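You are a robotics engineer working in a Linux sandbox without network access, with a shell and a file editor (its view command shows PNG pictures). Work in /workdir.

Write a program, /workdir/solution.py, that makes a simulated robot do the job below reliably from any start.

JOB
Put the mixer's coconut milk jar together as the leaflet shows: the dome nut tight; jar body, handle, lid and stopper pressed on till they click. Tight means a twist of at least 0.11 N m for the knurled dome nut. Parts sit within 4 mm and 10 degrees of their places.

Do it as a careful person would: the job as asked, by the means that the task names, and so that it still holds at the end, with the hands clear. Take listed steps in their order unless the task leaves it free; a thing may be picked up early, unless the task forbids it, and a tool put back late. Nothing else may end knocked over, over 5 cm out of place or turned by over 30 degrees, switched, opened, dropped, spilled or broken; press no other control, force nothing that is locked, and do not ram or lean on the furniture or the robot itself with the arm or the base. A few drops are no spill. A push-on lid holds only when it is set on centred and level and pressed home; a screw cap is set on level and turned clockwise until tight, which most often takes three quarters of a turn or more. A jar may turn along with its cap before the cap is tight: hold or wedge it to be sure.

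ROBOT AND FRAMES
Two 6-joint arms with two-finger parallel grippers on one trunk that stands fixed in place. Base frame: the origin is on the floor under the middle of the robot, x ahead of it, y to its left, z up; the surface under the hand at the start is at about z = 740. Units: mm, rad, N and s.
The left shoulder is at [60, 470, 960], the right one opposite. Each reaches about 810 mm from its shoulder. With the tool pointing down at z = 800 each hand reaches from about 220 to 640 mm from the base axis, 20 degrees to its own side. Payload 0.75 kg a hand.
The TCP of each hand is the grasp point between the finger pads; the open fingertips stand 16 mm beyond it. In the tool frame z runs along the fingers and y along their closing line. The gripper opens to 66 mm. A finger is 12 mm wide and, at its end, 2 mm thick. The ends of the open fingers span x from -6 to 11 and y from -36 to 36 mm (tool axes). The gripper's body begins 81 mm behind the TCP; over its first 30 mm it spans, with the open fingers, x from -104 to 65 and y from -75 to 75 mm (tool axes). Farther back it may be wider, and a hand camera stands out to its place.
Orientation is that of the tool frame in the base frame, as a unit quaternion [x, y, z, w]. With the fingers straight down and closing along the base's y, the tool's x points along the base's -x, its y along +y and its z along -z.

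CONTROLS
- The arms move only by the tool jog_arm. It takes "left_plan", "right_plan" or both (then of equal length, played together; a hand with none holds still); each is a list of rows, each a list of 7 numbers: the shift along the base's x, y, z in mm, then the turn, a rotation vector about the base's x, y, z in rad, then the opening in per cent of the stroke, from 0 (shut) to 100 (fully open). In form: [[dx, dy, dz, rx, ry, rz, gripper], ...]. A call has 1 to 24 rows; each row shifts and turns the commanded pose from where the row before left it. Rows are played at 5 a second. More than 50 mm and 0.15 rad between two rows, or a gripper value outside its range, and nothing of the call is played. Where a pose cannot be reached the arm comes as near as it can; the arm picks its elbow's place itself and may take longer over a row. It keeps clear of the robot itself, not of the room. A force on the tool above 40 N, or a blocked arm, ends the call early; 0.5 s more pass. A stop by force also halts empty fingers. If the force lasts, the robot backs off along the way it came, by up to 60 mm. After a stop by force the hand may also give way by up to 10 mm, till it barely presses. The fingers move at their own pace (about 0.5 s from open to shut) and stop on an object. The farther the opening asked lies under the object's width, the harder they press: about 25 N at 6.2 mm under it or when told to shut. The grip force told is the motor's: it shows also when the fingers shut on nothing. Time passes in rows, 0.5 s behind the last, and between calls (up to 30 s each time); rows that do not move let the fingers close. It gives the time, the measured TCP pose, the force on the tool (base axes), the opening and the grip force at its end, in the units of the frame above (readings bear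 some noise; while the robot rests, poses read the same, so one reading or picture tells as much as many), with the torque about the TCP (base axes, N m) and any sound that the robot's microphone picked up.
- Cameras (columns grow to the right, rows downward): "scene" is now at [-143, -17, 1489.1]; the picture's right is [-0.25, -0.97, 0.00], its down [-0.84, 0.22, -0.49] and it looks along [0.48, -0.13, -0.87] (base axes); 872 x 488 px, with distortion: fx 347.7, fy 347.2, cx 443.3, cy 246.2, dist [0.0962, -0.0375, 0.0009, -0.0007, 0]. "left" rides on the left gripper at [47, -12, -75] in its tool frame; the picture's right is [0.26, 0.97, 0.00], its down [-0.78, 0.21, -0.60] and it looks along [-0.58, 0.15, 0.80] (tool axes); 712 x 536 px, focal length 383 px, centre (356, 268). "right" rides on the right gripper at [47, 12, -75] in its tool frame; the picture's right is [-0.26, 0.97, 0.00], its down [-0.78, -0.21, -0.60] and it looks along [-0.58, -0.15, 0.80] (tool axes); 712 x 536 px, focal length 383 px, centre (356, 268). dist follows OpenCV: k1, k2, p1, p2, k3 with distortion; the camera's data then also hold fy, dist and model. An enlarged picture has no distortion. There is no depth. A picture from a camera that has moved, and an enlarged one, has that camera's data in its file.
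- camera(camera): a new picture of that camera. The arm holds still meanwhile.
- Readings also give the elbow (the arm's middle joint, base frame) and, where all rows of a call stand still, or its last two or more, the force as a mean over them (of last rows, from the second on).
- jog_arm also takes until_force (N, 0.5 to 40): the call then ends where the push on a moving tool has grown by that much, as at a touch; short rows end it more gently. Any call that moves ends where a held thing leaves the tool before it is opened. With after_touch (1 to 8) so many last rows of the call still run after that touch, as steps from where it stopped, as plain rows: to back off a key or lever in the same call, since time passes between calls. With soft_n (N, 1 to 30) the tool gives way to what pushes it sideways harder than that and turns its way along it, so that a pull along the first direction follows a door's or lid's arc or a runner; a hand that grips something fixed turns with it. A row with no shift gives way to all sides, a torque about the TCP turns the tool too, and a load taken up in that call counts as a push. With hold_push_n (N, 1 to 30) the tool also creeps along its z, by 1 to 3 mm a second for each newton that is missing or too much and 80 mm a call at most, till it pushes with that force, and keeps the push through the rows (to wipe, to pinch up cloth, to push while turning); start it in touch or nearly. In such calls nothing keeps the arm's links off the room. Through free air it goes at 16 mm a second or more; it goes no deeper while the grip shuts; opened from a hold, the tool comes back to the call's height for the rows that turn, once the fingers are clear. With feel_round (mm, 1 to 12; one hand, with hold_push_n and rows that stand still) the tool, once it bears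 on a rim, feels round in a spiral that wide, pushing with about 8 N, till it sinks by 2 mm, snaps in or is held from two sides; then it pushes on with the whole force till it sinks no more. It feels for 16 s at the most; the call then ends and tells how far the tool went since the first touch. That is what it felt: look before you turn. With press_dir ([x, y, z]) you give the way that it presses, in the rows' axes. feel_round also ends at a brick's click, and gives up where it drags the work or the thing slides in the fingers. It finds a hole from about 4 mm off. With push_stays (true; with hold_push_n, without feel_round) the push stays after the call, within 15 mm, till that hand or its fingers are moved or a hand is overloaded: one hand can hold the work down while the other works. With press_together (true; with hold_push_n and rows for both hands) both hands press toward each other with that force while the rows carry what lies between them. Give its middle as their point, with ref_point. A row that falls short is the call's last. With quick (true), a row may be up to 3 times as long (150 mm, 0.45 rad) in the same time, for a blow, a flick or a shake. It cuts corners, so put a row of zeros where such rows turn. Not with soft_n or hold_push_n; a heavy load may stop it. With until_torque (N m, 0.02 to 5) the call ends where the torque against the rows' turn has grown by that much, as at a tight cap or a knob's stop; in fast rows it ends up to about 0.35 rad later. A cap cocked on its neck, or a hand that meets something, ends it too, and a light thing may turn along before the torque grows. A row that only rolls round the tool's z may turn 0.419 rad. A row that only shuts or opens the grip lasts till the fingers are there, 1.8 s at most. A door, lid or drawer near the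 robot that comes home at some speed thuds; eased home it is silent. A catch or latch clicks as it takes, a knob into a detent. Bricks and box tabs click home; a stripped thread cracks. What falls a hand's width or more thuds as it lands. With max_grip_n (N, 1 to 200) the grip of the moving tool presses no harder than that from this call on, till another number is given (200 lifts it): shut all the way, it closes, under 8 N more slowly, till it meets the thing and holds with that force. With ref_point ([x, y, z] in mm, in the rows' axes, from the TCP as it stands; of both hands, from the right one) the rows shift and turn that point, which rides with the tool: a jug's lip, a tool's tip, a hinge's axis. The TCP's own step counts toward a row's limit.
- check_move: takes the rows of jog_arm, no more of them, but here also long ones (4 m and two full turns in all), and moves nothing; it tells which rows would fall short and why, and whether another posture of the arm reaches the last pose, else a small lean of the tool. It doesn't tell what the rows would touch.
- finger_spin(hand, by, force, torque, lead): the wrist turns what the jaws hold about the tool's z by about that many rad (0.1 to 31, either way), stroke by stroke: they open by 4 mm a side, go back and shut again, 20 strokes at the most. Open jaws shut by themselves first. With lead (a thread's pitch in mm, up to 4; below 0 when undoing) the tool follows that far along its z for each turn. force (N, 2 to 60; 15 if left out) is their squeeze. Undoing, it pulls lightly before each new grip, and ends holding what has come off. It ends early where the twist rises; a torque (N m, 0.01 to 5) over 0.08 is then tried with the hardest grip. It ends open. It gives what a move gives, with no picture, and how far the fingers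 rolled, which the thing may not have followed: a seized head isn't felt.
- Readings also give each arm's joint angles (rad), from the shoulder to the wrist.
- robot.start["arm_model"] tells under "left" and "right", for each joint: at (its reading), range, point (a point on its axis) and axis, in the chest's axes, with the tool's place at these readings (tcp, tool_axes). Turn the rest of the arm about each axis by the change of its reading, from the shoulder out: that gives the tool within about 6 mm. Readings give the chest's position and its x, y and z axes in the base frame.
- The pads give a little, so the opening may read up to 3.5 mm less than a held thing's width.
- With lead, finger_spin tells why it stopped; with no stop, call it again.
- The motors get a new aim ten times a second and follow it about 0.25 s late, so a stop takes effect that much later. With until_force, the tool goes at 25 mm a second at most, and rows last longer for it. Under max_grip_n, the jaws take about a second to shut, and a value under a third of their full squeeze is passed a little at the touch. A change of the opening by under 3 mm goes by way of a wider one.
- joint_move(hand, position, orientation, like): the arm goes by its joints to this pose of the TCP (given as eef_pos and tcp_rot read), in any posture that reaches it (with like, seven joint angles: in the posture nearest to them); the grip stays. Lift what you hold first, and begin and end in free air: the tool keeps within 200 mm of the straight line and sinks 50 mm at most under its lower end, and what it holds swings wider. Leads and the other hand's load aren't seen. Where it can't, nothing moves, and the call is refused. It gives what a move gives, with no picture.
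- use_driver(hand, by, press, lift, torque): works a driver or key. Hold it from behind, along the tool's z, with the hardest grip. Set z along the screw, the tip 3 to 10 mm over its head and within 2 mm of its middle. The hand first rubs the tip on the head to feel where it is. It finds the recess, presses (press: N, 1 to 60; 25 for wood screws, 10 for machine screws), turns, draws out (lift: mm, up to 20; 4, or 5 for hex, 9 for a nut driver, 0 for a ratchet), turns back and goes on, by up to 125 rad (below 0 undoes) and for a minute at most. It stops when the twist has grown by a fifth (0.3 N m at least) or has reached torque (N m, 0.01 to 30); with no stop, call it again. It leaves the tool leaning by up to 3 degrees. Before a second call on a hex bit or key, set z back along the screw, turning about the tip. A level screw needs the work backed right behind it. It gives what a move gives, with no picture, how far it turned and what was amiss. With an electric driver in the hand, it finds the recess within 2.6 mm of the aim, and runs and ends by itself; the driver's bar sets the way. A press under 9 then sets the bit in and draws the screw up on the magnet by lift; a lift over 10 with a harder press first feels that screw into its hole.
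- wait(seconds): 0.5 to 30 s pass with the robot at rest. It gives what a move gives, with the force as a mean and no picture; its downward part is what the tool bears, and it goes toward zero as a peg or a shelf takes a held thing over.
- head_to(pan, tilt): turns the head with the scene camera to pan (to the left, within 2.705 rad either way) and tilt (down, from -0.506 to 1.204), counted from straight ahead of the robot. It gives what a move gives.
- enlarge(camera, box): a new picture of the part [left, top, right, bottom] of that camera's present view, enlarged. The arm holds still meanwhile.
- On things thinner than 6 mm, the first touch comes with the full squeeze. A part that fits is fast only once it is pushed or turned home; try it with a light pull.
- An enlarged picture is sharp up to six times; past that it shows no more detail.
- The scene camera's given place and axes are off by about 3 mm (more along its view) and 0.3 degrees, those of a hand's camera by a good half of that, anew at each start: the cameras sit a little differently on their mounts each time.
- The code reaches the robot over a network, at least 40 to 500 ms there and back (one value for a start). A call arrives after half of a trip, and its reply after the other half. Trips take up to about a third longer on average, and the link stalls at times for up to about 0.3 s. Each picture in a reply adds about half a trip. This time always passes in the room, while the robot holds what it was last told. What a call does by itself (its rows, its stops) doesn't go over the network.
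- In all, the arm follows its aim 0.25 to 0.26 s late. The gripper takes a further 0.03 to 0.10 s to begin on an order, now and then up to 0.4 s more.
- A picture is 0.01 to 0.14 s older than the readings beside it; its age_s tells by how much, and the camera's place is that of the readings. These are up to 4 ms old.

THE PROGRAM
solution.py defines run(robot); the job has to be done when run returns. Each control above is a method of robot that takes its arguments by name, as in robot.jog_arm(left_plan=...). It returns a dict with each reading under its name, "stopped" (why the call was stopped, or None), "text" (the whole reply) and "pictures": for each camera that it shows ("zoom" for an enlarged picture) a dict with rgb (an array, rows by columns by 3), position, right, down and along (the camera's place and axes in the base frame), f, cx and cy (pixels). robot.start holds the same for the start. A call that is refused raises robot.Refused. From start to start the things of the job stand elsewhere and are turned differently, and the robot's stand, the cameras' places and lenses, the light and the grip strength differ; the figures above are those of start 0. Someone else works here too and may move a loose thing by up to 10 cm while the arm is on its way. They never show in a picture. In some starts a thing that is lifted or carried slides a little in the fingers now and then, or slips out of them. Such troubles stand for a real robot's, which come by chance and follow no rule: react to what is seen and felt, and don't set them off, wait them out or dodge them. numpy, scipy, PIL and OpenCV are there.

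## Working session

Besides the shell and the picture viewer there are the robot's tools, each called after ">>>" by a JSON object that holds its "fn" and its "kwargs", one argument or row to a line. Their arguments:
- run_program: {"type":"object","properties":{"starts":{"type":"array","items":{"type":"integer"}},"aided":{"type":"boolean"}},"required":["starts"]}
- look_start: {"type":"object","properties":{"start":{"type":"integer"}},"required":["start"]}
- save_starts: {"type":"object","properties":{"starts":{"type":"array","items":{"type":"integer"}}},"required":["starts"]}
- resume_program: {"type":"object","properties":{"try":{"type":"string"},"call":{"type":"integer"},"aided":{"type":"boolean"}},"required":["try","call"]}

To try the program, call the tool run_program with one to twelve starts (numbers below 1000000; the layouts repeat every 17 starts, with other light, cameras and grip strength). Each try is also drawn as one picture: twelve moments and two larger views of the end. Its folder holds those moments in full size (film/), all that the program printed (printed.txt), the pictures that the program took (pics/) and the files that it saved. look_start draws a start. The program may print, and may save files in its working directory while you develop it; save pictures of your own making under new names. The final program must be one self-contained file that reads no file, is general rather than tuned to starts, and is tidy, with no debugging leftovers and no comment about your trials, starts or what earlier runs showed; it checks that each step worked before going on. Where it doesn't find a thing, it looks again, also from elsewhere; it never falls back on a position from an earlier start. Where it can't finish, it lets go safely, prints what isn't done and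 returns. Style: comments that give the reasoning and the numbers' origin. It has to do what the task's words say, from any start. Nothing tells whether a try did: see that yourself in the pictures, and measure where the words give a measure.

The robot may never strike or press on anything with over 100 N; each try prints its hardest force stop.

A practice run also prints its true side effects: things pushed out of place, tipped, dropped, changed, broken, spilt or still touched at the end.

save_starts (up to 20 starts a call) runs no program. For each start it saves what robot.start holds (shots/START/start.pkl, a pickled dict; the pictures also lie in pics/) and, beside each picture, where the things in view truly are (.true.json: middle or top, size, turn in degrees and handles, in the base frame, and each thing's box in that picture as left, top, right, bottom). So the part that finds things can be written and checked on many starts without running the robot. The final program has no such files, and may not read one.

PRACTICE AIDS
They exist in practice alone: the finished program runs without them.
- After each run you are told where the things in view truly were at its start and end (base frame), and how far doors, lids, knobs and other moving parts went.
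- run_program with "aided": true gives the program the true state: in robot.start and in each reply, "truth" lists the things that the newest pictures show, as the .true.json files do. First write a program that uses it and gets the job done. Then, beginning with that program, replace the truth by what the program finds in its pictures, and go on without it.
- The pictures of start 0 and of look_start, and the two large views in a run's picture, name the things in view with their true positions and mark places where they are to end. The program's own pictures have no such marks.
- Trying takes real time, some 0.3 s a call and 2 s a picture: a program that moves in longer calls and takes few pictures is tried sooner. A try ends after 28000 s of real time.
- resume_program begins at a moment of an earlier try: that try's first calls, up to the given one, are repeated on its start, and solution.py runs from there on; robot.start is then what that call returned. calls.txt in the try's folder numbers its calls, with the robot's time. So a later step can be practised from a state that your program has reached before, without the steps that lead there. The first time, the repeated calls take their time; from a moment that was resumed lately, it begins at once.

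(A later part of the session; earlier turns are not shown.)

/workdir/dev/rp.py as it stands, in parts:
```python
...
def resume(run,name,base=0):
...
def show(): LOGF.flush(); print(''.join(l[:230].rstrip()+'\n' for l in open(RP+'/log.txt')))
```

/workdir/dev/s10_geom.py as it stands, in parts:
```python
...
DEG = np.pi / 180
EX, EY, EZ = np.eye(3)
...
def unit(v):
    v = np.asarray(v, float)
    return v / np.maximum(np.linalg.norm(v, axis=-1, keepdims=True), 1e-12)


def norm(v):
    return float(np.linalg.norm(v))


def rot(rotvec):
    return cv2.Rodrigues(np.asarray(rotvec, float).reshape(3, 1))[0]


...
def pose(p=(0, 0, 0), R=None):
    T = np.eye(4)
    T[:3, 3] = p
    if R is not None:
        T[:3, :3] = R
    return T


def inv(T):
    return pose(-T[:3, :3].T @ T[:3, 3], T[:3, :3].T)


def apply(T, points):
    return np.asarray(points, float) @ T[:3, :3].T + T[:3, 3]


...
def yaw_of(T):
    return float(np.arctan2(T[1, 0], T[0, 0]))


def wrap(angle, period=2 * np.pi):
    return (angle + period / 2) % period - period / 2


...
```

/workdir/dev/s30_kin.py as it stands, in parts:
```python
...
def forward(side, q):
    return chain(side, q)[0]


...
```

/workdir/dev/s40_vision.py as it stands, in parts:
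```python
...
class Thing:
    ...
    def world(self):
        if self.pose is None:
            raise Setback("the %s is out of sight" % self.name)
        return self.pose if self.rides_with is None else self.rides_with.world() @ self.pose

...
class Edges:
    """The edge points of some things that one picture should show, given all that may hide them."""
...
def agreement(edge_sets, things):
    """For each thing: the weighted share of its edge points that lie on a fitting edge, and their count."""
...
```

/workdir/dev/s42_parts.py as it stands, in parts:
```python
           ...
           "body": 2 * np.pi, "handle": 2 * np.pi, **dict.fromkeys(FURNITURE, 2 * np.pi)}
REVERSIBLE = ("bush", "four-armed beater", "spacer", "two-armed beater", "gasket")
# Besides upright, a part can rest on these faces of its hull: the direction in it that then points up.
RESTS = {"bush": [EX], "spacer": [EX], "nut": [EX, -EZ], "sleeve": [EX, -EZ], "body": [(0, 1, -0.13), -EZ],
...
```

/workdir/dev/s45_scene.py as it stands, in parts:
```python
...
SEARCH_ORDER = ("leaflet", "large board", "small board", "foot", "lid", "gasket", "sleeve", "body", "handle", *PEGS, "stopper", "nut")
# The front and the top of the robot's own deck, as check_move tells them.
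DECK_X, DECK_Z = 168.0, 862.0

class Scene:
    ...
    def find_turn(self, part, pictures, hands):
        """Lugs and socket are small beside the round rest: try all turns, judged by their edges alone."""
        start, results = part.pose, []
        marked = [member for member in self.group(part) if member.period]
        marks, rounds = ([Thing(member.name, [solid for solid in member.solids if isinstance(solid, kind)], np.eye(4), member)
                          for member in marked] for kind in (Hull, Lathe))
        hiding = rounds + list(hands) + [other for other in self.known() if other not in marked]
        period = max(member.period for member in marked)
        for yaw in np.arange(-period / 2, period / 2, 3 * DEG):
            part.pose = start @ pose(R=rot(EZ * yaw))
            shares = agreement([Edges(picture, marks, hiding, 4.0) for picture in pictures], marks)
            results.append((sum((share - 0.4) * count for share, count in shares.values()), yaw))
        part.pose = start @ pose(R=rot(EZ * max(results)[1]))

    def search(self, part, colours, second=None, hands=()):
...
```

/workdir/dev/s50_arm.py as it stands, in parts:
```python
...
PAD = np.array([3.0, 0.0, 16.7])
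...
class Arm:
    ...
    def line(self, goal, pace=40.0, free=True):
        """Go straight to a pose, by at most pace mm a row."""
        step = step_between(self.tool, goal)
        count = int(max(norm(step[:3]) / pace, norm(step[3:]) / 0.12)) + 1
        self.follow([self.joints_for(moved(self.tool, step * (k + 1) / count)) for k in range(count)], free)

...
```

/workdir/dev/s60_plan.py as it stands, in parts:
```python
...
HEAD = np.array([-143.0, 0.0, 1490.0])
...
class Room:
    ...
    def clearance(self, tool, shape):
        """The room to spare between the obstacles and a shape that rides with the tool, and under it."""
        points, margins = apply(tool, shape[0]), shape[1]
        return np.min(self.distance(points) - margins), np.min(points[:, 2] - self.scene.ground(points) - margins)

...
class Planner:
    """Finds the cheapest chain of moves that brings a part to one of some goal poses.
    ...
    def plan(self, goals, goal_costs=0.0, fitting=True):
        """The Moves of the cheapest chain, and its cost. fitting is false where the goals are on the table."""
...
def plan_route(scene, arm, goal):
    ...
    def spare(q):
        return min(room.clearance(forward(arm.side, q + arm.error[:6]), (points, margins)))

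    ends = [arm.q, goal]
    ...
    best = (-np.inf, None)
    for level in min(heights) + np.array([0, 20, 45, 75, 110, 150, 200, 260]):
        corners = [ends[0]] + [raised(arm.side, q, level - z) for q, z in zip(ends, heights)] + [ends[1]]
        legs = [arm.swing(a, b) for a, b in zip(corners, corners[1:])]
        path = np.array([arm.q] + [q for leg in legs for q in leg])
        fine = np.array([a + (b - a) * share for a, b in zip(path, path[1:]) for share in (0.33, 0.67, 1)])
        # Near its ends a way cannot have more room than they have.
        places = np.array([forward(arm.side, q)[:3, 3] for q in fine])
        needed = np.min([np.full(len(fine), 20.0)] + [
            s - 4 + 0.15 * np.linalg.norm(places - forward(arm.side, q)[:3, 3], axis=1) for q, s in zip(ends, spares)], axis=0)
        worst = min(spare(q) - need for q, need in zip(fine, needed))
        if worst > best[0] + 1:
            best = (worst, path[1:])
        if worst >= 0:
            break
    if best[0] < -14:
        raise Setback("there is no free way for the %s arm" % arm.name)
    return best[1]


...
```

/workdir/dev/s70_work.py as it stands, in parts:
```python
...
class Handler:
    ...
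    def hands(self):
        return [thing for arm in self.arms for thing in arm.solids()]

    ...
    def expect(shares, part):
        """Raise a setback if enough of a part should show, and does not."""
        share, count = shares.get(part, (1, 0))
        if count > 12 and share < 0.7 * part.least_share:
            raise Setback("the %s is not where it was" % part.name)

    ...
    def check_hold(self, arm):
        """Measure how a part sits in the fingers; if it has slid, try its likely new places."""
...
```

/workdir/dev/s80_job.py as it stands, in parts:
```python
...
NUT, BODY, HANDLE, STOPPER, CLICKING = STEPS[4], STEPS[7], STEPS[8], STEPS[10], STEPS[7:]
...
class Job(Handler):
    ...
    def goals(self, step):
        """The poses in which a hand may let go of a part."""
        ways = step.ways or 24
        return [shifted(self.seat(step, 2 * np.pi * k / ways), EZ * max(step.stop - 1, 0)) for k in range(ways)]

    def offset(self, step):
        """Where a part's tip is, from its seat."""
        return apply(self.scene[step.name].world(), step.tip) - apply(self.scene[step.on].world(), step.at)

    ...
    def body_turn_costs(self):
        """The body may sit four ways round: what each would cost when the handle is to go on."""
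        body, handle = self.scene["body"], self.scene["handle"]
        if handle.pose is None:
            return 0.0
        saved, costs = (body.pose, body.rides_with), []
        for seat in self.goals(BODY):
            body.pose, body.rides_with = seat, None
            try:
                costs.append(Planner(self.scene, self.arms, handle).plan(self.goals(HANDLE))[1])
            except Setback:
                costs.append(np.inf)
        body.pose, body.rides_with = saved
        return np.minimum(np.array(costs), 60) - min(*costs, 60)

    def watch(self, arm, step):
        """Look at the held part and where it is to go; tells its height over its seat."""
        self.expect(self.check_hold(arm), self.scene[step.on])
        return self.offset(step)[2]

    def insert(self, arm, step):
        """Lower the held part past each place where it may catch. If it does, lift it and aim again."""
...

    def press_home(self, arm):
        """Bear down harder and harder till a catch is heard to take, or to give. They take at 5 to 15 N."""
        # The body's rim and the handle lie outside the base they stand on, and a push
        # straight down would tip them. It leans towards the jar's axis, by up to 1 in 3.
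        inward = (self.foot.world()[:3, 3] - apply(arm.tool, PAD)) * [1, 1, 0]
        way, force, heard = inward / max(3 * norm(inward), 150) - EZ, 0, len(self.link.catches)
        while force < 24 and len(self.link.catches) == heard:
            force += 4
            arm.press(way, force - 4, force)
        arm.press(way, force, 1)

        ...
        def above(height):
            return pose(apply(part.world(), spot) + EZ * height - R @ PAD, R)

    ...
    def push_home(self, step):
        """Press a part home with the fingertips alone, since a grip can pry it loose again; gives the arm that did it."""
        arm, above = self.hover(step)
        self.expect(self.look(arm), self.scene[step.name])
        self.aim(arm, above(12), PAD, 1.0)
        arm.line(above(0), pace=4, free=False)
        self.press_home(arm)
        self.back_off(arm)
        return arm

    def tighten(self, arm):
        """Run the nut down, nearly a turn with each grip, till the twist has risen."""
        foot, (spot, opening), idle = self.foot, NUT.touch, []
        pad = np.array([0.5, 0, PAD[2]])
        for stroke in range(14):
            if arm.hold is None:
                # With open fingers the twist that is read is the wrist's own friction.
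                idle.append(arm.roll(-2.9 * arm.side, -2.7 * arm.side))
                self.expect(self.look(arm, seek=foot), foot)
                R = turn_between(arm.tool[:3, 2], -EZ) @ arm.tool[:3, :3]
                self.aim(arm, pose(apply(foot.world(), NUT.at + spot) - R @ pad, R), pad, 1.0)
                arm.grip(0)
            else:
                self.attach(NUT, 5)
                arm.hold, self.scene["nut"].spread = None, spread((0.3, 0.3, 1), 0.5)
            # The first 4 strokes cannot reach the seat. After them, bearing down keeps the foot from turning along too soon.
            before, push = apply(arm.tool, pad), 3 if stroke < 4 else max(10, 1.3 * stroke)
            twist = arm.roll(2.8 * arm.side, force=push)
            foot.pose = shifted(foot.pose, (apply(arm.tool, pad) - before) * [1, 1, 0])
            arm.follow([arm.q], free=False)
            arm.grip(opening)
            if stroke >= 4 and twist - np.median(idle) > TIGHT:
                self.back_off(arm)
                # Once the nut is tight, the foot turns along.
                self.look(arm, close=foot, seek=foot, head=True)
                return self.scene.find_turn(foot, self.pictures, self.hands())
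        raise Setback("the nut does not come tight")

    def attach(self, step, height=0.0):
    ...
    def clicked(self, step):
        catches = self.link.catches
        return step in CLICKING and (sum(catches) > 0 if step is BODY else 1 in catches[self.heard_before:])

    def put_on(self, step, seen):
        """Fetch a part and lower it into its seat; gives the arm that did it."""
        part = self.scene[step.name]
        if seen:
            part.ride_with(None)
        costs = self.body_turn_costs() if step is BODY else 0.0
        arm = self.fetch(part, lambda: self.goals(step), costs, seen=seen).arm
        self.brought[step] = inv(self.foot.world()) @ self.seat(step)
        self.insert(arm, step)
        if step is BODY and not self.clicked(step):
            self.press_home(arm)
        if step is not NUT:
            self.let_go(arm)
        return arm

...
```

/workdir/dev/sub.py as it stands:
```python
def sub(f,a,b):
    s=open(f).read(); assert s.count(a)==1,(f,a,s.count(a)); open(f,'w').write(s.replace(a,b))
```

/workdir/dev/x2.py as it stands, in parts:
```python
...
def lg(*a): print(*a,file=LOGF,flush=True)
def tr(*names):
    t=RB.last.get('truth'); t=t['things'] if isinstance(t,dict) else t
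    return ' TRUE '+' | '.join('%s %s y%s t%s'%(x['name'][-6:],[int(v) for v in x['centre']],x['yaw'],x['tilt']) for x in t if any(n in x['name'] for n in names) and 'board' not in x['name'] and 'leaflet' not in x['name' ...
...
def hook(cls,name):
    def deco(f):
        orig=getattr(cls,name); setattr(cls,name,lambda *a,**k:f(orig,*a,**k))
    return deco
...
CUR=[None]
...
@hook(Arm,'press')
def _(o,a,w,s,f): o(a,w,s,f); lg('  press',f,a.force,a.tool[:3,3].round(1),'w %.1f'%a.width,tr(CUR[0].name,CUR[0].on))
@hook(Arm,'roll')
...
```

```bash
cd /workdir/dev; mkdir -p old/c9; cp s[0-9][0-9]_*.py old/c9/; python3 - <<'E'
from sub import sub
# route: things and ground judged separately
sub('s60_plan.py','''        return min(room.clearance(forward(arm.side, q + arm.error[:6]), (points, margins)))
''','''        return np.array(room.clearance(forward(arm.side, q + arm.error[:6]), (points, margins)))
''')
sub('s60_plan.py','''        needed = np.min([np.full(len(fine), 20.0)] + [
            s - 4 + 0.15 * np.linalg.norm(places - forward(arm.side, q)[:3, 3], axis=1) for q, s in zip(ends, spares)], axis=0)
        worst = min(spare(q) - need for q, need in zip(fine, needed))
''','''        needed = np.min([s - 4 + 0.15 * np.linalg.norm(places - forward(arm.side, q)[:3, 3], axis=1, keepdims=True)
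                         for q, s in zip(ends, spares)], axis=0)
        worst = np.min([spare(q) for q in fine] - np.minimum(needed, 20))
''')
sub('s45_scene.py','''# The front and the top of the robot's own deck, as check_move tells them.
DECK_X, DECK_Z = 168.0, 862.0''','''# The front and the top of the robot's own deck, as check_move tells them, and 25 mm for the error of the arms' readings.
DECK_X, DECK_Z = 168.0 + 25, 862.0 + 25''')
sub('s45_scene.py','''        """Lugs and socket are small beside the round rest: try all turns, judged by their edges alone."""''',
'''        """Lugs and socket are small beside the round rest: try all turns, judged by their edges alone. Tells whether it turned the part."""''')
sub('s45_scene.py','''        for yaw in np.arange(-period / 2, period / 2, 3 * DEG):
            part.pose = start @ pose(R=rot(EZ * yaw))
            shares = agreement([Edges(picture, marks, hiding, 4.0) for picture in pictures], marks)
            results.append((sum((share - 0.4) * count for share, count in shares.values()), yaw))
        part.pose = start @ pose(R=rot(EZ * max(results)[1]))
''','''        for yaw in np.arange(0, period, 3 * DEG):
            part.pose = start @ pose(R=rot(EZ * yaw))
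            shares = agreement([Edges(picture, marks, hiding, 4.0) for picture in pictures], marks)
            # The present turn gets a lead of three edge points.
            results.append((sum((share - 0.4) * count for share, count in shares.values()) + 3 * (yaw == 0), -abs(wrap(yaw, period)), yaw))
        part.pose = start @ pose(R=rot(EZ * wrap(max(results)[2], period)))
        return max(results)[2] != 0
''')
sub('s80_job.py','''        """The body may sit four ways round: what each would cost when the handle is to go on."""
        body, handle = self.scene["body"], self.scene["handle"]
        if handle.pose is None:
            return 0.0
        saved, costs = (body.pose, body.rides_with), []
        for seat in self.goals(BODY):
            body.pose, body.rides_with = seat, None
            try:
                costs.append(Planner(self.scene, self.arms, handle).plan(self.goals(HANDLE))[1])
            except Setback:
                costs.append(np.inf)
        body.pose, body.rides_with = saved
        return np.minimum(np.array(costs), 60) - min(*costs, 60)
''','''        """The body may sit four ways round: what each would cost when the handle is to go on."""
        body, handle = self.scene["body"], self.scene["handle"]
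        saved, costs = (body.pose, body.rides_with), []
        for seat in self.goals(BODY):
            body.pose, body.rides_with = seat, None
            # Behind the body's wall the socket is hidden from the head.
            costs.append(12 * max(seat[:2, 0] @ unit((seat[:3, 3] - HEAD)[:2]) - 0.3, 0))
            try:
                costs[-1] += Planner(self.scene, self.arms, handle).plan(self.goals(HANDLE))[1]
            except Setback:
                costs[-1] += 60
        body.pose, body.rides_with = saved
        return np.array(costs) - min(costs)
''')
sub('s80_job.py','''        self.expect(self.check_hold(arm), self.scene[step.on])
        return self.offset(step)[2]
''','''        shares = self.check_hold(arm)
        if step in (BODY, HANDLE) and self.scene.find_turn(self.scene["body"], self.pictures[::2], self.hands()):
            shares = self.check_hold(arm)
        self.expect(shares, self.scene[step.on])
        return self.offset(step)[2]
''')
sub('s80_job.py','''    def press_home(self, arm):
        """Bear down harder and harder till a catch is heard to take, or to give. They take at 5 to 15 N."""
        # The body's rim and the handle lie outside the base they stand on, and a push
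        # straight down would tip them. It leans towards the jar's axis, by up to 1 in 3.
        inward = (self.foot.world()[:3, 3] - apply(arm.tool, PAD)) * [1, 1, 0]
        way, force, heard = inward / max(3 * norm(inward), 150) - EZ, 0, len(self.link.catches)
''','''    def press_home(self, arm, heard):
        """Bear down harder and harder till more than so many catches have been heard to take, or to give. They take at 4 to 15 N."""
        # The body's rim and the handle lie outside the base they stand on, and a push straight
        # down would tip them. It leans towards the jar's axis by 1 in 5; at 1 in 4 the jar slides.
        inward = (self.foot.world()[:3, 3] - apply(arm.tool, PAD)) * [1, 1, 0]
        way, force = inward / max(5 * norm(inward), 250) - EZ, 0
''')
sub('s80_job.py','''        arm.line(above(0), pace=4, free=False)
        self.press_home(arm)
''','''        heard = len(self.link.catches)
        arm.line(above(0), pace=4, free=False)
        self.press_home(arm, heard)
''')
sub('s80_job.py','''        self.insert(arm, step)
        if step is BODY and not self.clicked(step):
            self.press_home(arm)
''','''        self.insert(arm, step)
        self.brought[step] = inv(self.foot.world()) @ self.seat(step)
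        if step is BODY and not self.clicked(step):
            self.press_home(arm, len(self.link.catches))
''')
sub('s80_job.py','''                return self.scene.find_turn(foot, self.pictures, self.hands())
''','''                self.scene.find_turn(foot, self.pictures, self.hands())
                return
''')
sub('s42_parts.py','''REVERSIBLE = ("bush", "four-armed beater", "spacer", "two-armed beater", "gasket")
''','')
sub('x2.py',"def _(o,a,w,s,f): o(a,w,s,f); lg('  press'","def _(o,a,w,s,f): o(a,w,s,f); lg('  press'")
open('x2.py','a').write('''@hook(Scene,'find_turn')
def _(o,sc,part,*a):
    b=part.world(); r=o(sc,part,*a)
    if r: lg('  TURN',part.name,'%.0f'%(wrap(yaw_of(part.world())-yaw_of(b))/DEG))
    return r
''')
E
grep -n REVERSIBLE s*.py; ./mk.sh x2.py efull.py; cat > /tmp/t1.py <<'E'
exec(open('/workdir/dev/rp.py').read())
H=resume('045_start25','in_body')
arm=[a for a in H.arms if a.hold][0]; CUR[0]=BODY
body=H.scene['body']
sh=H.check_hold(arm)
print('yaw',yaw_of(body.world())/DEG, tr('body'))
t=time.time(); print(H.scene.find_turn(body,H.pictures[::2],H.hands()),time.time()-t); print('yaw',yaw_of(body.world())/DEG)
show()
E
OMP_NUM_THREADS=1 python3 /tmp/t1.py; grep -n -A22 "===== body" ../runs/045_start25/log.txt | cut -c1-250 | head -40
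```

```text
yaw 88.39544535974291  TRUE r body [323, -48, 849] y101.0 t1
True 2.235058069229126
yaw 100.39744747676333
  L1 #73 l 3.6mm 0.4d | foot 0.67/403 1.7mm 0.1d | body 0.82/264 1.7mm 1.9d off [-1.3 -0.4 16.7] rot [ 1.2  0.8 -1.9]  TRUE r foot [327, -56, 779] y-180.0 t0 | r body [323, -48, 849] y101.0 t1
  TURN body 12

13:===== body #49 t90
14-[cp body call 49]
15- PLAN handle 1.0s cost 31.2 (r 303 30>30 [445. 125.][0. 1. 0.]) (l 113 0>45 [354.  30.] AIR) (r 17 45>0 [391. -60.])
16- PLAN handle 1.2s cost 25.4 (r 150 20>20 [ 422. -359.][0. 1. 0.]) (r 114 10>35 [406. -30.] AIR) (l 17 45>0 [326.   5.])
17- PLAN handle 1.7s cost 26.2 (r 150 20>20 [ 422. -359.][0. 1. 0.]) (r 114 10>35 [406. -30.] AIR) (l 17 45>0 [262. -60.])
18- PLAN handle 1.0s cost 31.3 (r 303 30>30 [445. 125.][0. 1. 0.]) (l 113 0>45 [354.  30.] AIR) (r 17 45>0 [ 327. -124.])
19-  L11 #52 l 2.9mm 3.0d | body 0.67/119 1.0mm 1.0d  
20- INSPECT L12 #55 9s body [560. 147. 805.] y-15 t0 -> [560. 147. 805.] y-16 t0 ['0.66 t0', '0.62 t0', '0.57 t0', '0.53 t1']  TRUE r body [563, 150, 804] y-16.0 t0
21- PLAN body 6.0s cost 8.2 (l 137 7>7 [326. -60.])
22-  L13 #58 l 1.0mm 0.4d | body 0.82/211 2.3mm 10.0d  
23-  L14 #60 l 0.6mm 0.0d | body 0.85/47 0.8mm 1.6d  
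24-  L15 #63 l 0.4mm 0.0d | body 0.93/68 0.8mm 1.6d  
25-  L16 #69 l 1.1mm 0.5d | body 0.68/285 2.0mm 1.2d  
26- TOOK w3.2 q [0.43 0.98 0.55 0.13 1.59 0.04] inhand [ 1.1  0.9  0.5 -0.2  0.5  0.7] [560. 145. 840.] y-27 t0  TRUE r body [563, 151, 840] y-17.0 t0
27- INSERT q [ 1.25  0.82  0.82 -0.13  1.46  2.9 ]
28-[cp in_body call 70]
29-  L17 #73 l 3.6mm 0.4d | foot 0.67/403 1.7mm 0.1d | body 0.82/264 1.7mm 1.9d off [-1.3 -0.4 16.7] rot [ 1.2  0.8 -1.9]  TRUE r foot [327, -56, 779] y-180.0 t0 | r body [323, -48, 849] y101.0 t1
30-  L18 #77 l 1.1mm 0.5d | foot 0.75/488 0.7mm 0.2d | body 0.74/218 1.5mm 0.4d off [-0.2  1.2 82. ] rot [1.1 0.  0.3]  TRUE r foot [327, -56, 779] y-180.0 t0 | r body [323, -46, 913] y103.0 t0
31-  L19 #81 l 1.0mm 0.2d | foot 0.63/364 0.4mm 0.1d | body 0.79/277 1.2mm 0.6d off [-4.4  0.7  7.6] rot [ 0.1  1.  -0.4]  TRUE r foot [327, -56, 779] y-180.0 t0 | r body [320, -45, 839] y102.0 t0
32-  L20 #88 l 0.4mm 0.1d | foot 0.67/378 0.2mm 0.1d | body 0.72/269 0.3mm 1.1d off [-0.3  0.7  5. ] rot [ 0.7  0.7 -0.9]  TRUE r foot [327, -56, 779] y-180.0 t0 | r body [323, -45, 837] y103.0 t1
33-  L21 #95 l 0.1mm 0.1d | foot 0.66/385 0.2mm 0.0d | body 0.75/267 0.6mm 0.3d off [0.  0.3 4.8] rot [ 0.5  0.8 -0.1]  TRUE r foot [327, -56, 779] y-180.0 t0 | r body [323, -45, 838] y104.0 t1
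34-  L22 #99 l 0.2mm 0.0d | foot 0.65/404 0.2mm 0.1d | body 0.80/231 0.4mm 0.3d off [ 0.7 -0.2 -0.6] rot [ 0.4  0.1 -0.4]  TRUE r foot [327, -56, 779] y-180.0 t0 | r body [324, -45, 833] y104.0 t1
35-  #100 heard: snap [array([-4.4,  3.5,  7.4])]
```

>>> {"fn": "run_program", "kwargs": {
  "starts": [34,35,36,37,38,39],
  "aided": true
}}

```text
start 34: the program ran to its end; ended at 742 s after 550 calls; force stops 0; side effects: none; picture: runs/046_start34/film.png
truly, at the start (base frame, mm): jar foot middle [456.0, -72.0, 779.0], turned -103.0 degrees; black seal bush middle [328.0, -251.0, 763.0], turned -86.0 degrees; four-armed beater middle [337.0, -380.0, 763.0], turned -86.0 degrees; brass spacer middle [393.0, -246.0, 763.0], turned -86.0 degrees; two-armed beater middle [417.0, -375.0, 763.0], turned -86.0 degrees; red gasket middle [503.0, -368.0, 756.0], turned -108.0 degrees; filter sleeve middle [534.0, 298.0, 801.0], turned 103.0 degrees; knurled dome nut middle [282.0, -247.0, 762.0], turned -24.0 degrees; jar body middle [520.0, 152.0, 804.0], turned -97.0 degrees; jar handle middle [355.0, -30.0, 755.0], turned -164.0 degrees; milk jar lid middle [392.0, 292.0, 767.0], turned -97.0 degrees; white stopper middle [473.0, -250.0, 768.0], turned -171.0 degrees; beater parts board middle [433.0, -319.0, 753.0], turned -86.0 degrees; jar parts board middle [458.0, 216.0, 788.0], turned -97.0 degrees
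truly, at the end (base frame, mm): jar foot middle [373.0, -133.0, 779.0], turned -9.0 degrees; black seal bush middle [373.0, -132.0, 778.0], turned 121.0 degrees; four-armed beater middle [373.0, -132.0, 787.0], turned 82.0 degrees; two-armed beater middle [374.0, -132.0, 803.0], turned 79.0 degrees; red gasket middle [373.0, -133.0, 774.0], turned 147.0 degrees; filter sleeve middle [301.0, 37.0, 789.0], turned 84.0 degrees; knurled dome nut middle [373.0, -133.0, 817.0], turned 141.0 degrees; jar body middle [520.0, 152.0, 804.0], turned -97.0 degrees; jar handle middle [355.0, -30.0, 755.0], turned -164.0 degrees; milk jar lid middle [392.0, 292.0, 767.0], turned -97.0 degrees; white stopper middle [473.0, -251.0, 768.0], turned -171.0 degrees; beater parts board middle [433.0, -319.0, 753.0], turned -86.0 degrees; jar parts board middle [458.0, 216.0, 788.0], turned -97.0 degrees; red tape gun middle [572.0, 618.0, 769.0], turned 0.0 degrees
bush four spac two- nut gask the foot is not where it was
the left arm cannot reach that far
the left arm cannot reach that far
the left arm cannot reach that far
the left arm cannot reach that far
the left arm cannot reach that far
Giving up: too many setbacks
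Not done: these parts are not fitted: sleeve, body, handle, lid, stopper

start 35: the program ran to its end; ended at 1281 s after 1057 calls; force stops 0; side effects: none; picture: runs/046_start35/film.png
truly, at the start (base frame, mm): jar foot middle [476.0, -47.0, 779.0], turned -91.0 degrees; black seal bush middle [338.0, -240.0, 763.0], turned -90.0 degrees; four-armed beater middle [338.0, -370.0, 763.0], turned -90.0 degrees; brass spacer middle [403.0, -240.0, 763.0], turned -90.0 degrees; two-armed beater middle [418.0, -370.0, 763.0], turned -90.0 degrees; red gasket middle [335.0, -142.0, 744.0], turned 79.0 degrees; filter sleeve middle [323.0, 110.0, 801.0], turned -59.0 degrees; knurled dome nut middle [582.0, -81.0, 750.0], turned 82.0 degrees; jar body middle [506.0, 353.0, 799.0], turned -157.0 degrees; jar handle middle [629.0, 198.0, 751.0], turned 90.0 degrees; milk jar lid middle [320.0, 266.0, 767.0], turned 178.0 degrees; white stopper middle [479.0, -481.0, 755.0], turned 144.0 degrees; jar parts board middle [411.0, 179.0, 788.0], turned -93.0 degrees; beater parts board middle [438.0, -315.0, 753.0], turned -90.0 degrees
truly, at the end (base frame, mm): jar foot middle [452.0, -92.0, 779.0], turned -23.0 degrees; four-armed beater middle [452.0, -92.0, 787.0], turned 68.0 degrees; two-armed beater middle [452.0, -91.0, 803.0], turned 66.0 degrees; filter sleeve middle [451.0, -94.0, 819.0], turned -165.0 degrees; knurled dome nut middle [452.0, -92.0, 817.0], turned -92.0 degrees; jar body middle [448.0, -102.0, 831.0], turned -113.0 degrees; jar handle middle [416.0, -174.0, 835.0], turned -114.0 degrees; milk jar lid middle [452.0, -92.0, 890.0], turned 3.0 degrees; white stopper middle [452.0, -92.0, 911.0], turned 26.0 degrees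; beater parts board middle [438.0, -315.0, 753.0], turned -90.0 degrees; red tape gun middle [571.0, 619.0, 769.0], turned 0.0 degrees; jar parts board middle [411.0, 179.0, 788.0], turned -93.0 degrees
truly, parts that move: brown carton right bottom flap turns from 90 (shut) to 0 (open) degrees: -0 at the start, -0 to -0 on the way, -0 at the end; brown carton right wall turns from 90 (shut) to 0 (open) degrees: 2 at the start, 2 to 2 on the way, 2 at the end
bush four spac two- nut the gasket catches on its way down
the gasket catches on its way down
gask slee body hand lid stop The jar is put together.

start 36: the program ran to its end; ended at 1198 s after 957 calls; force stops 0; side effects: none; picture: runs/046_start36/film.png
truly, at the start (base frame, mm): jar foot middle [361.0, -80.0, 779.0], turned -106.0 degrees; black seal bush middle [309.0, -264.0, 763.0], turned -88.0 degrees; four-armed beater middle [314.0, -394.0, 763.0], turned -88.0 degrees; brass spacer middle [374.0, -262.0, 763.0], turned -88.0 degrees; two-armed beater middle [393.0, -391.0, 763.0], turned -88.0 degrees; red gasket middle [536.0, -416.0, 756.0], turned 146.0 degrees; filter sleeve middle [501.0, 348.0, 795.0], turned 135.0 degrees; knurled dome nut middle [470.0, -154.0, 752.0], turned -4.0 degrees; jar body middle [555.0, 109.0, 804.0], turned 116.0 degrees; jar handle middle [487.0, -2.0, 755.0], turned -22.0 degrees; milk jar lid middle [361.0, 208.0, 767.0], turned 98.0 degrees; white stopper middle [624.0, -102.0, 756.0], turned 77.0 degrees; jar parts board middle [438.0, 180.0, 788.0], turned -90.0 degrees; beater parts board middle [412.0, -335.0, 753.0], turned -88.0 degrees
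truly, at the end (base frame, mm): jar foot middle [327.0, -34.0, 779.0], turned 97.0 degrees; four-armed beater middle [327.0, -35.0, 787.0], turned 97.0 degrees; red gasket middle [325.0, -34.0, 774.0], turned -171.0 degrees; filter sleeve middle [324.0, -33.0, 819.0], turned 136.0 degrees; knurled dome nut middle [327.0, -34.0, 817.0], turned 110.0 degrees; jar body middle [325.0, -24.0, 831.0], turned 97.0 degrees; jar handle middle [315.0, 55.0, 835.0], turned 98.0 degrees; milk jar lid middle [327.0, -34.0, 890.0], turned -158.0 degrees; white stopper middle [327.0, -34.0, 911.0], turned -1.0 degrees; beater parts board middle [411.0, -336.0, 753.0], turned -88.0 degrees; red tape gun middle [572.0, 618.0, 769.0], turned 0.0 degrees; jar parts board middle [438.0, 180.0, 788.0], turned -90.0 degrees
truly, parts that move: brown carton right bottom flap turns from 90 (shut) to 0 (open) degrees: -0 at the start, -0 to -0 on the way, -0 at the end; brown carton right wall turns from 90 (shut) to 0 (open) degrees: 2 at the start, 2 to 2 on the way, 2 at the end
bush four spac two- nut the gasket catches on its way down
gask slee body hand lid stop The jar is put together.

start 37: the program ran to its end; ended at 1072 s after 738 calls; force stops 0; side effects: none; picture: runs/046_start37/film.png
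truly, at the start (base frame, mm): jar foot middle [423.0, -125.0, 779.0], turned 1.0 degrees; black seal bush middle [407.0, -257.0, 763.0], turned -95.0 degrees; four-armed beater middle [395.0, -386.0, 763.0], turned -95.0 degrees; brass spacer middle [472.0, -263.0, 763.0], turned -95.0 degrees; two-armed beater middle [474.0, -394.0, 763.0], turned -95.0 degrees; red gasket middle [646.0, -438.0, 754.0], turned 23.0 degrees; filter sleeve middle [627.0, 240.0, 801.0], turned -24.0 degrees; knurled dome nut middle [547.0, -449.0, 762.0], turned -49.0 degrees; jar body middle [608.0, 77.0, 804.0], turned 155.0 degrees; jar handle middle [386.0, 9.0, 763.0], turned 100.0 degrees; milk jar lid middle [469.0, 264.0, 767.0], turned -97.0 degrees; white stopper middle [635.0, -64.0, 756.0], turned -132.0 degrees; jar parts board middle [501.0, 144.0, 788.0], turned -88.0 degrees; beater parts board middle [500.0, -341.0, 753.0], turned -95.0 degrees
truly, at the end (base frame, mm): jar foot middle [444.0, -154.0, 779.0], turned -36.0 degrees; red gasket middle [444.0, -153.0, 774.0], turned -53.0 degrees; filter sleeve middle [445.0, -155.0, 819.0], turned -93.0 degrees; jar body middle [608.0, 77.0, 804.0], turned 155.0 degrees; jar handle middle [386.0, 9.0, 763.0], turned 100.0 degrees; milk jar lid middle [469.0, 264.0, 767.0], turned -97.0 degrees; white stopper middle [635.0, -64.0, 756.0], turned -132.0 degrees; jar parts board middle [501.0, 144.0, 788.0], turned -88.0 degrees; jar leaflet middle [850.0, -62.0, 873.0], turned -78.0 degrees; beater parts board middle [498.0, -342.0, 753.0], turned -95.0 degrees; red tape gun middle [622.0, 568.0, 769.0], turned 0.0 degrees
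bush four spac two- the foot is not where it was
nut the gasket is not where it was
the gasket catches on its way down
gask slee no hand has a way to bring the body to its place
no hand has a way to bring the body to its place
no hand has a way to bring the body to its place
EXC RuntimeError('dev abort')

start 38: the program ran to its end; ended at 1032 s after 912 calls; force stops 0; side effects: mj gasket is still touched; picture: runs/046_start38/film.png
truly, at the start (base frame, mm): jar foot middle [443.0, -120.0, 779.0], turned 85.0 degrees; black seal bush middle [372.0, -305.0, 763.0], turned -86.0 degrees; four-armed beater middle [381.0, -434.0, 763.0], turned -86.0 degrees; brass spacer middle [436.0, -300.0, 763.0], turned -86.0 degrees; two-armed beater middle [461.0, -429.0, 763.0], turned -86.0 degrees; red gasket middle [636.0, -477.0, 752.0], turned 12.0 degrees; filter sleeve middle [613.0, 218.0, 801.0], turned -54.0 degrees; knurled dome nut middle [657.0, -339.0, 750.0], turned 83.0 degrees; jar body middle [591.0, 64.0, 804.0], turned -111.0 degrees; jar handle middle [554.0, -177.0, 755.0], turned 86.0 degrees; milk jar lid middle [458.0, 245.0, 767.0], turned 82.0 degrees; white stopper middle [656.0, -86.0, 756.0], turned -83.0 degrees; jar parts board middle [470.0, 134.0, 788.0], turned -88.0 degrees; beater parts board middle [477.0, -372.0, 753.0], turned -86.0 degrees
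truly, at the end (base frame, mm): jar foot middle [365.0, -103.0, 779.0], turned -78.0 degrees; black seal bush middle [364.0, -103.0, 778.0], turned 127.0 degrees; four-armed beater middle [365.0, -103.0, 787.0], turned 104.0 degrees; two-armed beater middle [365.0, -104.0, 803.0], turned 102.0 degrees; red gasket middle [330.0, -568.0, 1051.0], turned 64.0 degrees; filter sleeve middle [613.0, 218.0, 801.0], turned -54.0 degrees; knurled dome nut middle [365.0, -103.0, 817.0], turned -78.0 degrees; jar body middle [591.0, 64.0, 804.0], turned -111.0 degrees; jar handle middle [554.0, -177.0, 755.0], turned 86.0 degrees; milk jar lid middle [458.0, 245.0, 767.0], turned 82.0 degrees; white stopper middle [656.0, -86.0, 756.0], turned -83.0 degrees; beater parts board middle [476.0, -373.0, 753.0], turned -86.0 degrees; red tape gun middle [622.0, 568.0, 769.0], turned 0.0 degrees
bush four spac two- nut the gasket catches on its way down
the gasket catches on its way down
the gasket catches on its way down
the gasket catches on its way down
no hand has a way to bring the gasket to its place
no hand has a way to bring the gasket to its place
Giving up: too many setbacks
no hand has a way to bring the gasket to its place
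EXC RuntimeError('dev abort')

start 39: the program ran to its end; ended at 1176 s after 803 calls; force stops 0; side effects: none; picture: runs/046_start39/film.png
truly, at the start (base frame, mm): jar foot middle [420.0, -101.0, 779.0], turned 180.0 degrees; black seal bush middle [353.0, -263.0, 763.0], turned -86.0 degrees; four-armed beater middle [362.0, -392.0, 763.0], turned -86.0 degrees; brass spacer middle [418.0, -258.0, 763.0], turned -86.0 degrees; two-armed beater middle [442.0, -387.0, 763.0], turned -86.0 degrees; red gasket middle [527.0, -346.0, 756.0], turned -50.0 degrees; filter sleeve middle [611.0, 223.0, 789.0], turned 160.0 degrees; knurled dome nut middle [312.0, -159.0, 750.0], turned -25.0 degrees; jar body middle [489.0, 119.0, 804.0], turned -91.0 degrees; jar handle middle [576.0, 51.0, 762.0], turned -56.0 degrees; milk jar lid middle [365.0, 339.0, 763.0], turned -79.0 degrees; white stopper middle [617.0, -176.0, 756.0], turned -172.0 degrees; jar parts board middle [420.0, 176.0, 788.0], turned -91.0 degrees; beater parts board middle [458.0, -330.0, 753.0], turned -86.0 degrees
truly, at the end (base frame, mm): jar foot middle [332.0, -56.0, 779.0], turned 12.0 degrees; four-armed beater middle [332.0, -56.0, 787.0], turned 103.0 degrees; two-armed beater middle [332.0, -56.0, 803.0], turned 101.0 degrees; red gasket middle [333.0, -55.0, 774.0], turned -153.0 degrees; filter sleeve middle [333.0, -57.0, 819.0], turned 78.0 degrees; knurled dome nut middle [332.0, -56.0, 817.0], turned 156.0 degrees; jar body middle [330.0, -46.0, 831.0], turned 102.0 degrees; jar handle middle [314.0, 32.0, 835.0], turned 102.0 degrees; milk jar lid middle [332.0, -56.0, 890.0], turned 71.0 degrees; white stopper middle [332.0, -56.0, 911.0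], turned -128.0 degrees; beater parts board middle [456.0, -331.0, 753.0], turned -86.0 degrees; red tape gun middle [572.0, 618.0, 769.0], turned 0.0 degrees; jar parts board middle [420.0, 176.0, 788.0], turned -91.0 degrees
bush four spac two- nut gask the sleeve is not where it was
the foot is not where it was
the foot is not where it was
slee body hand lid stop The jar is put together.
```

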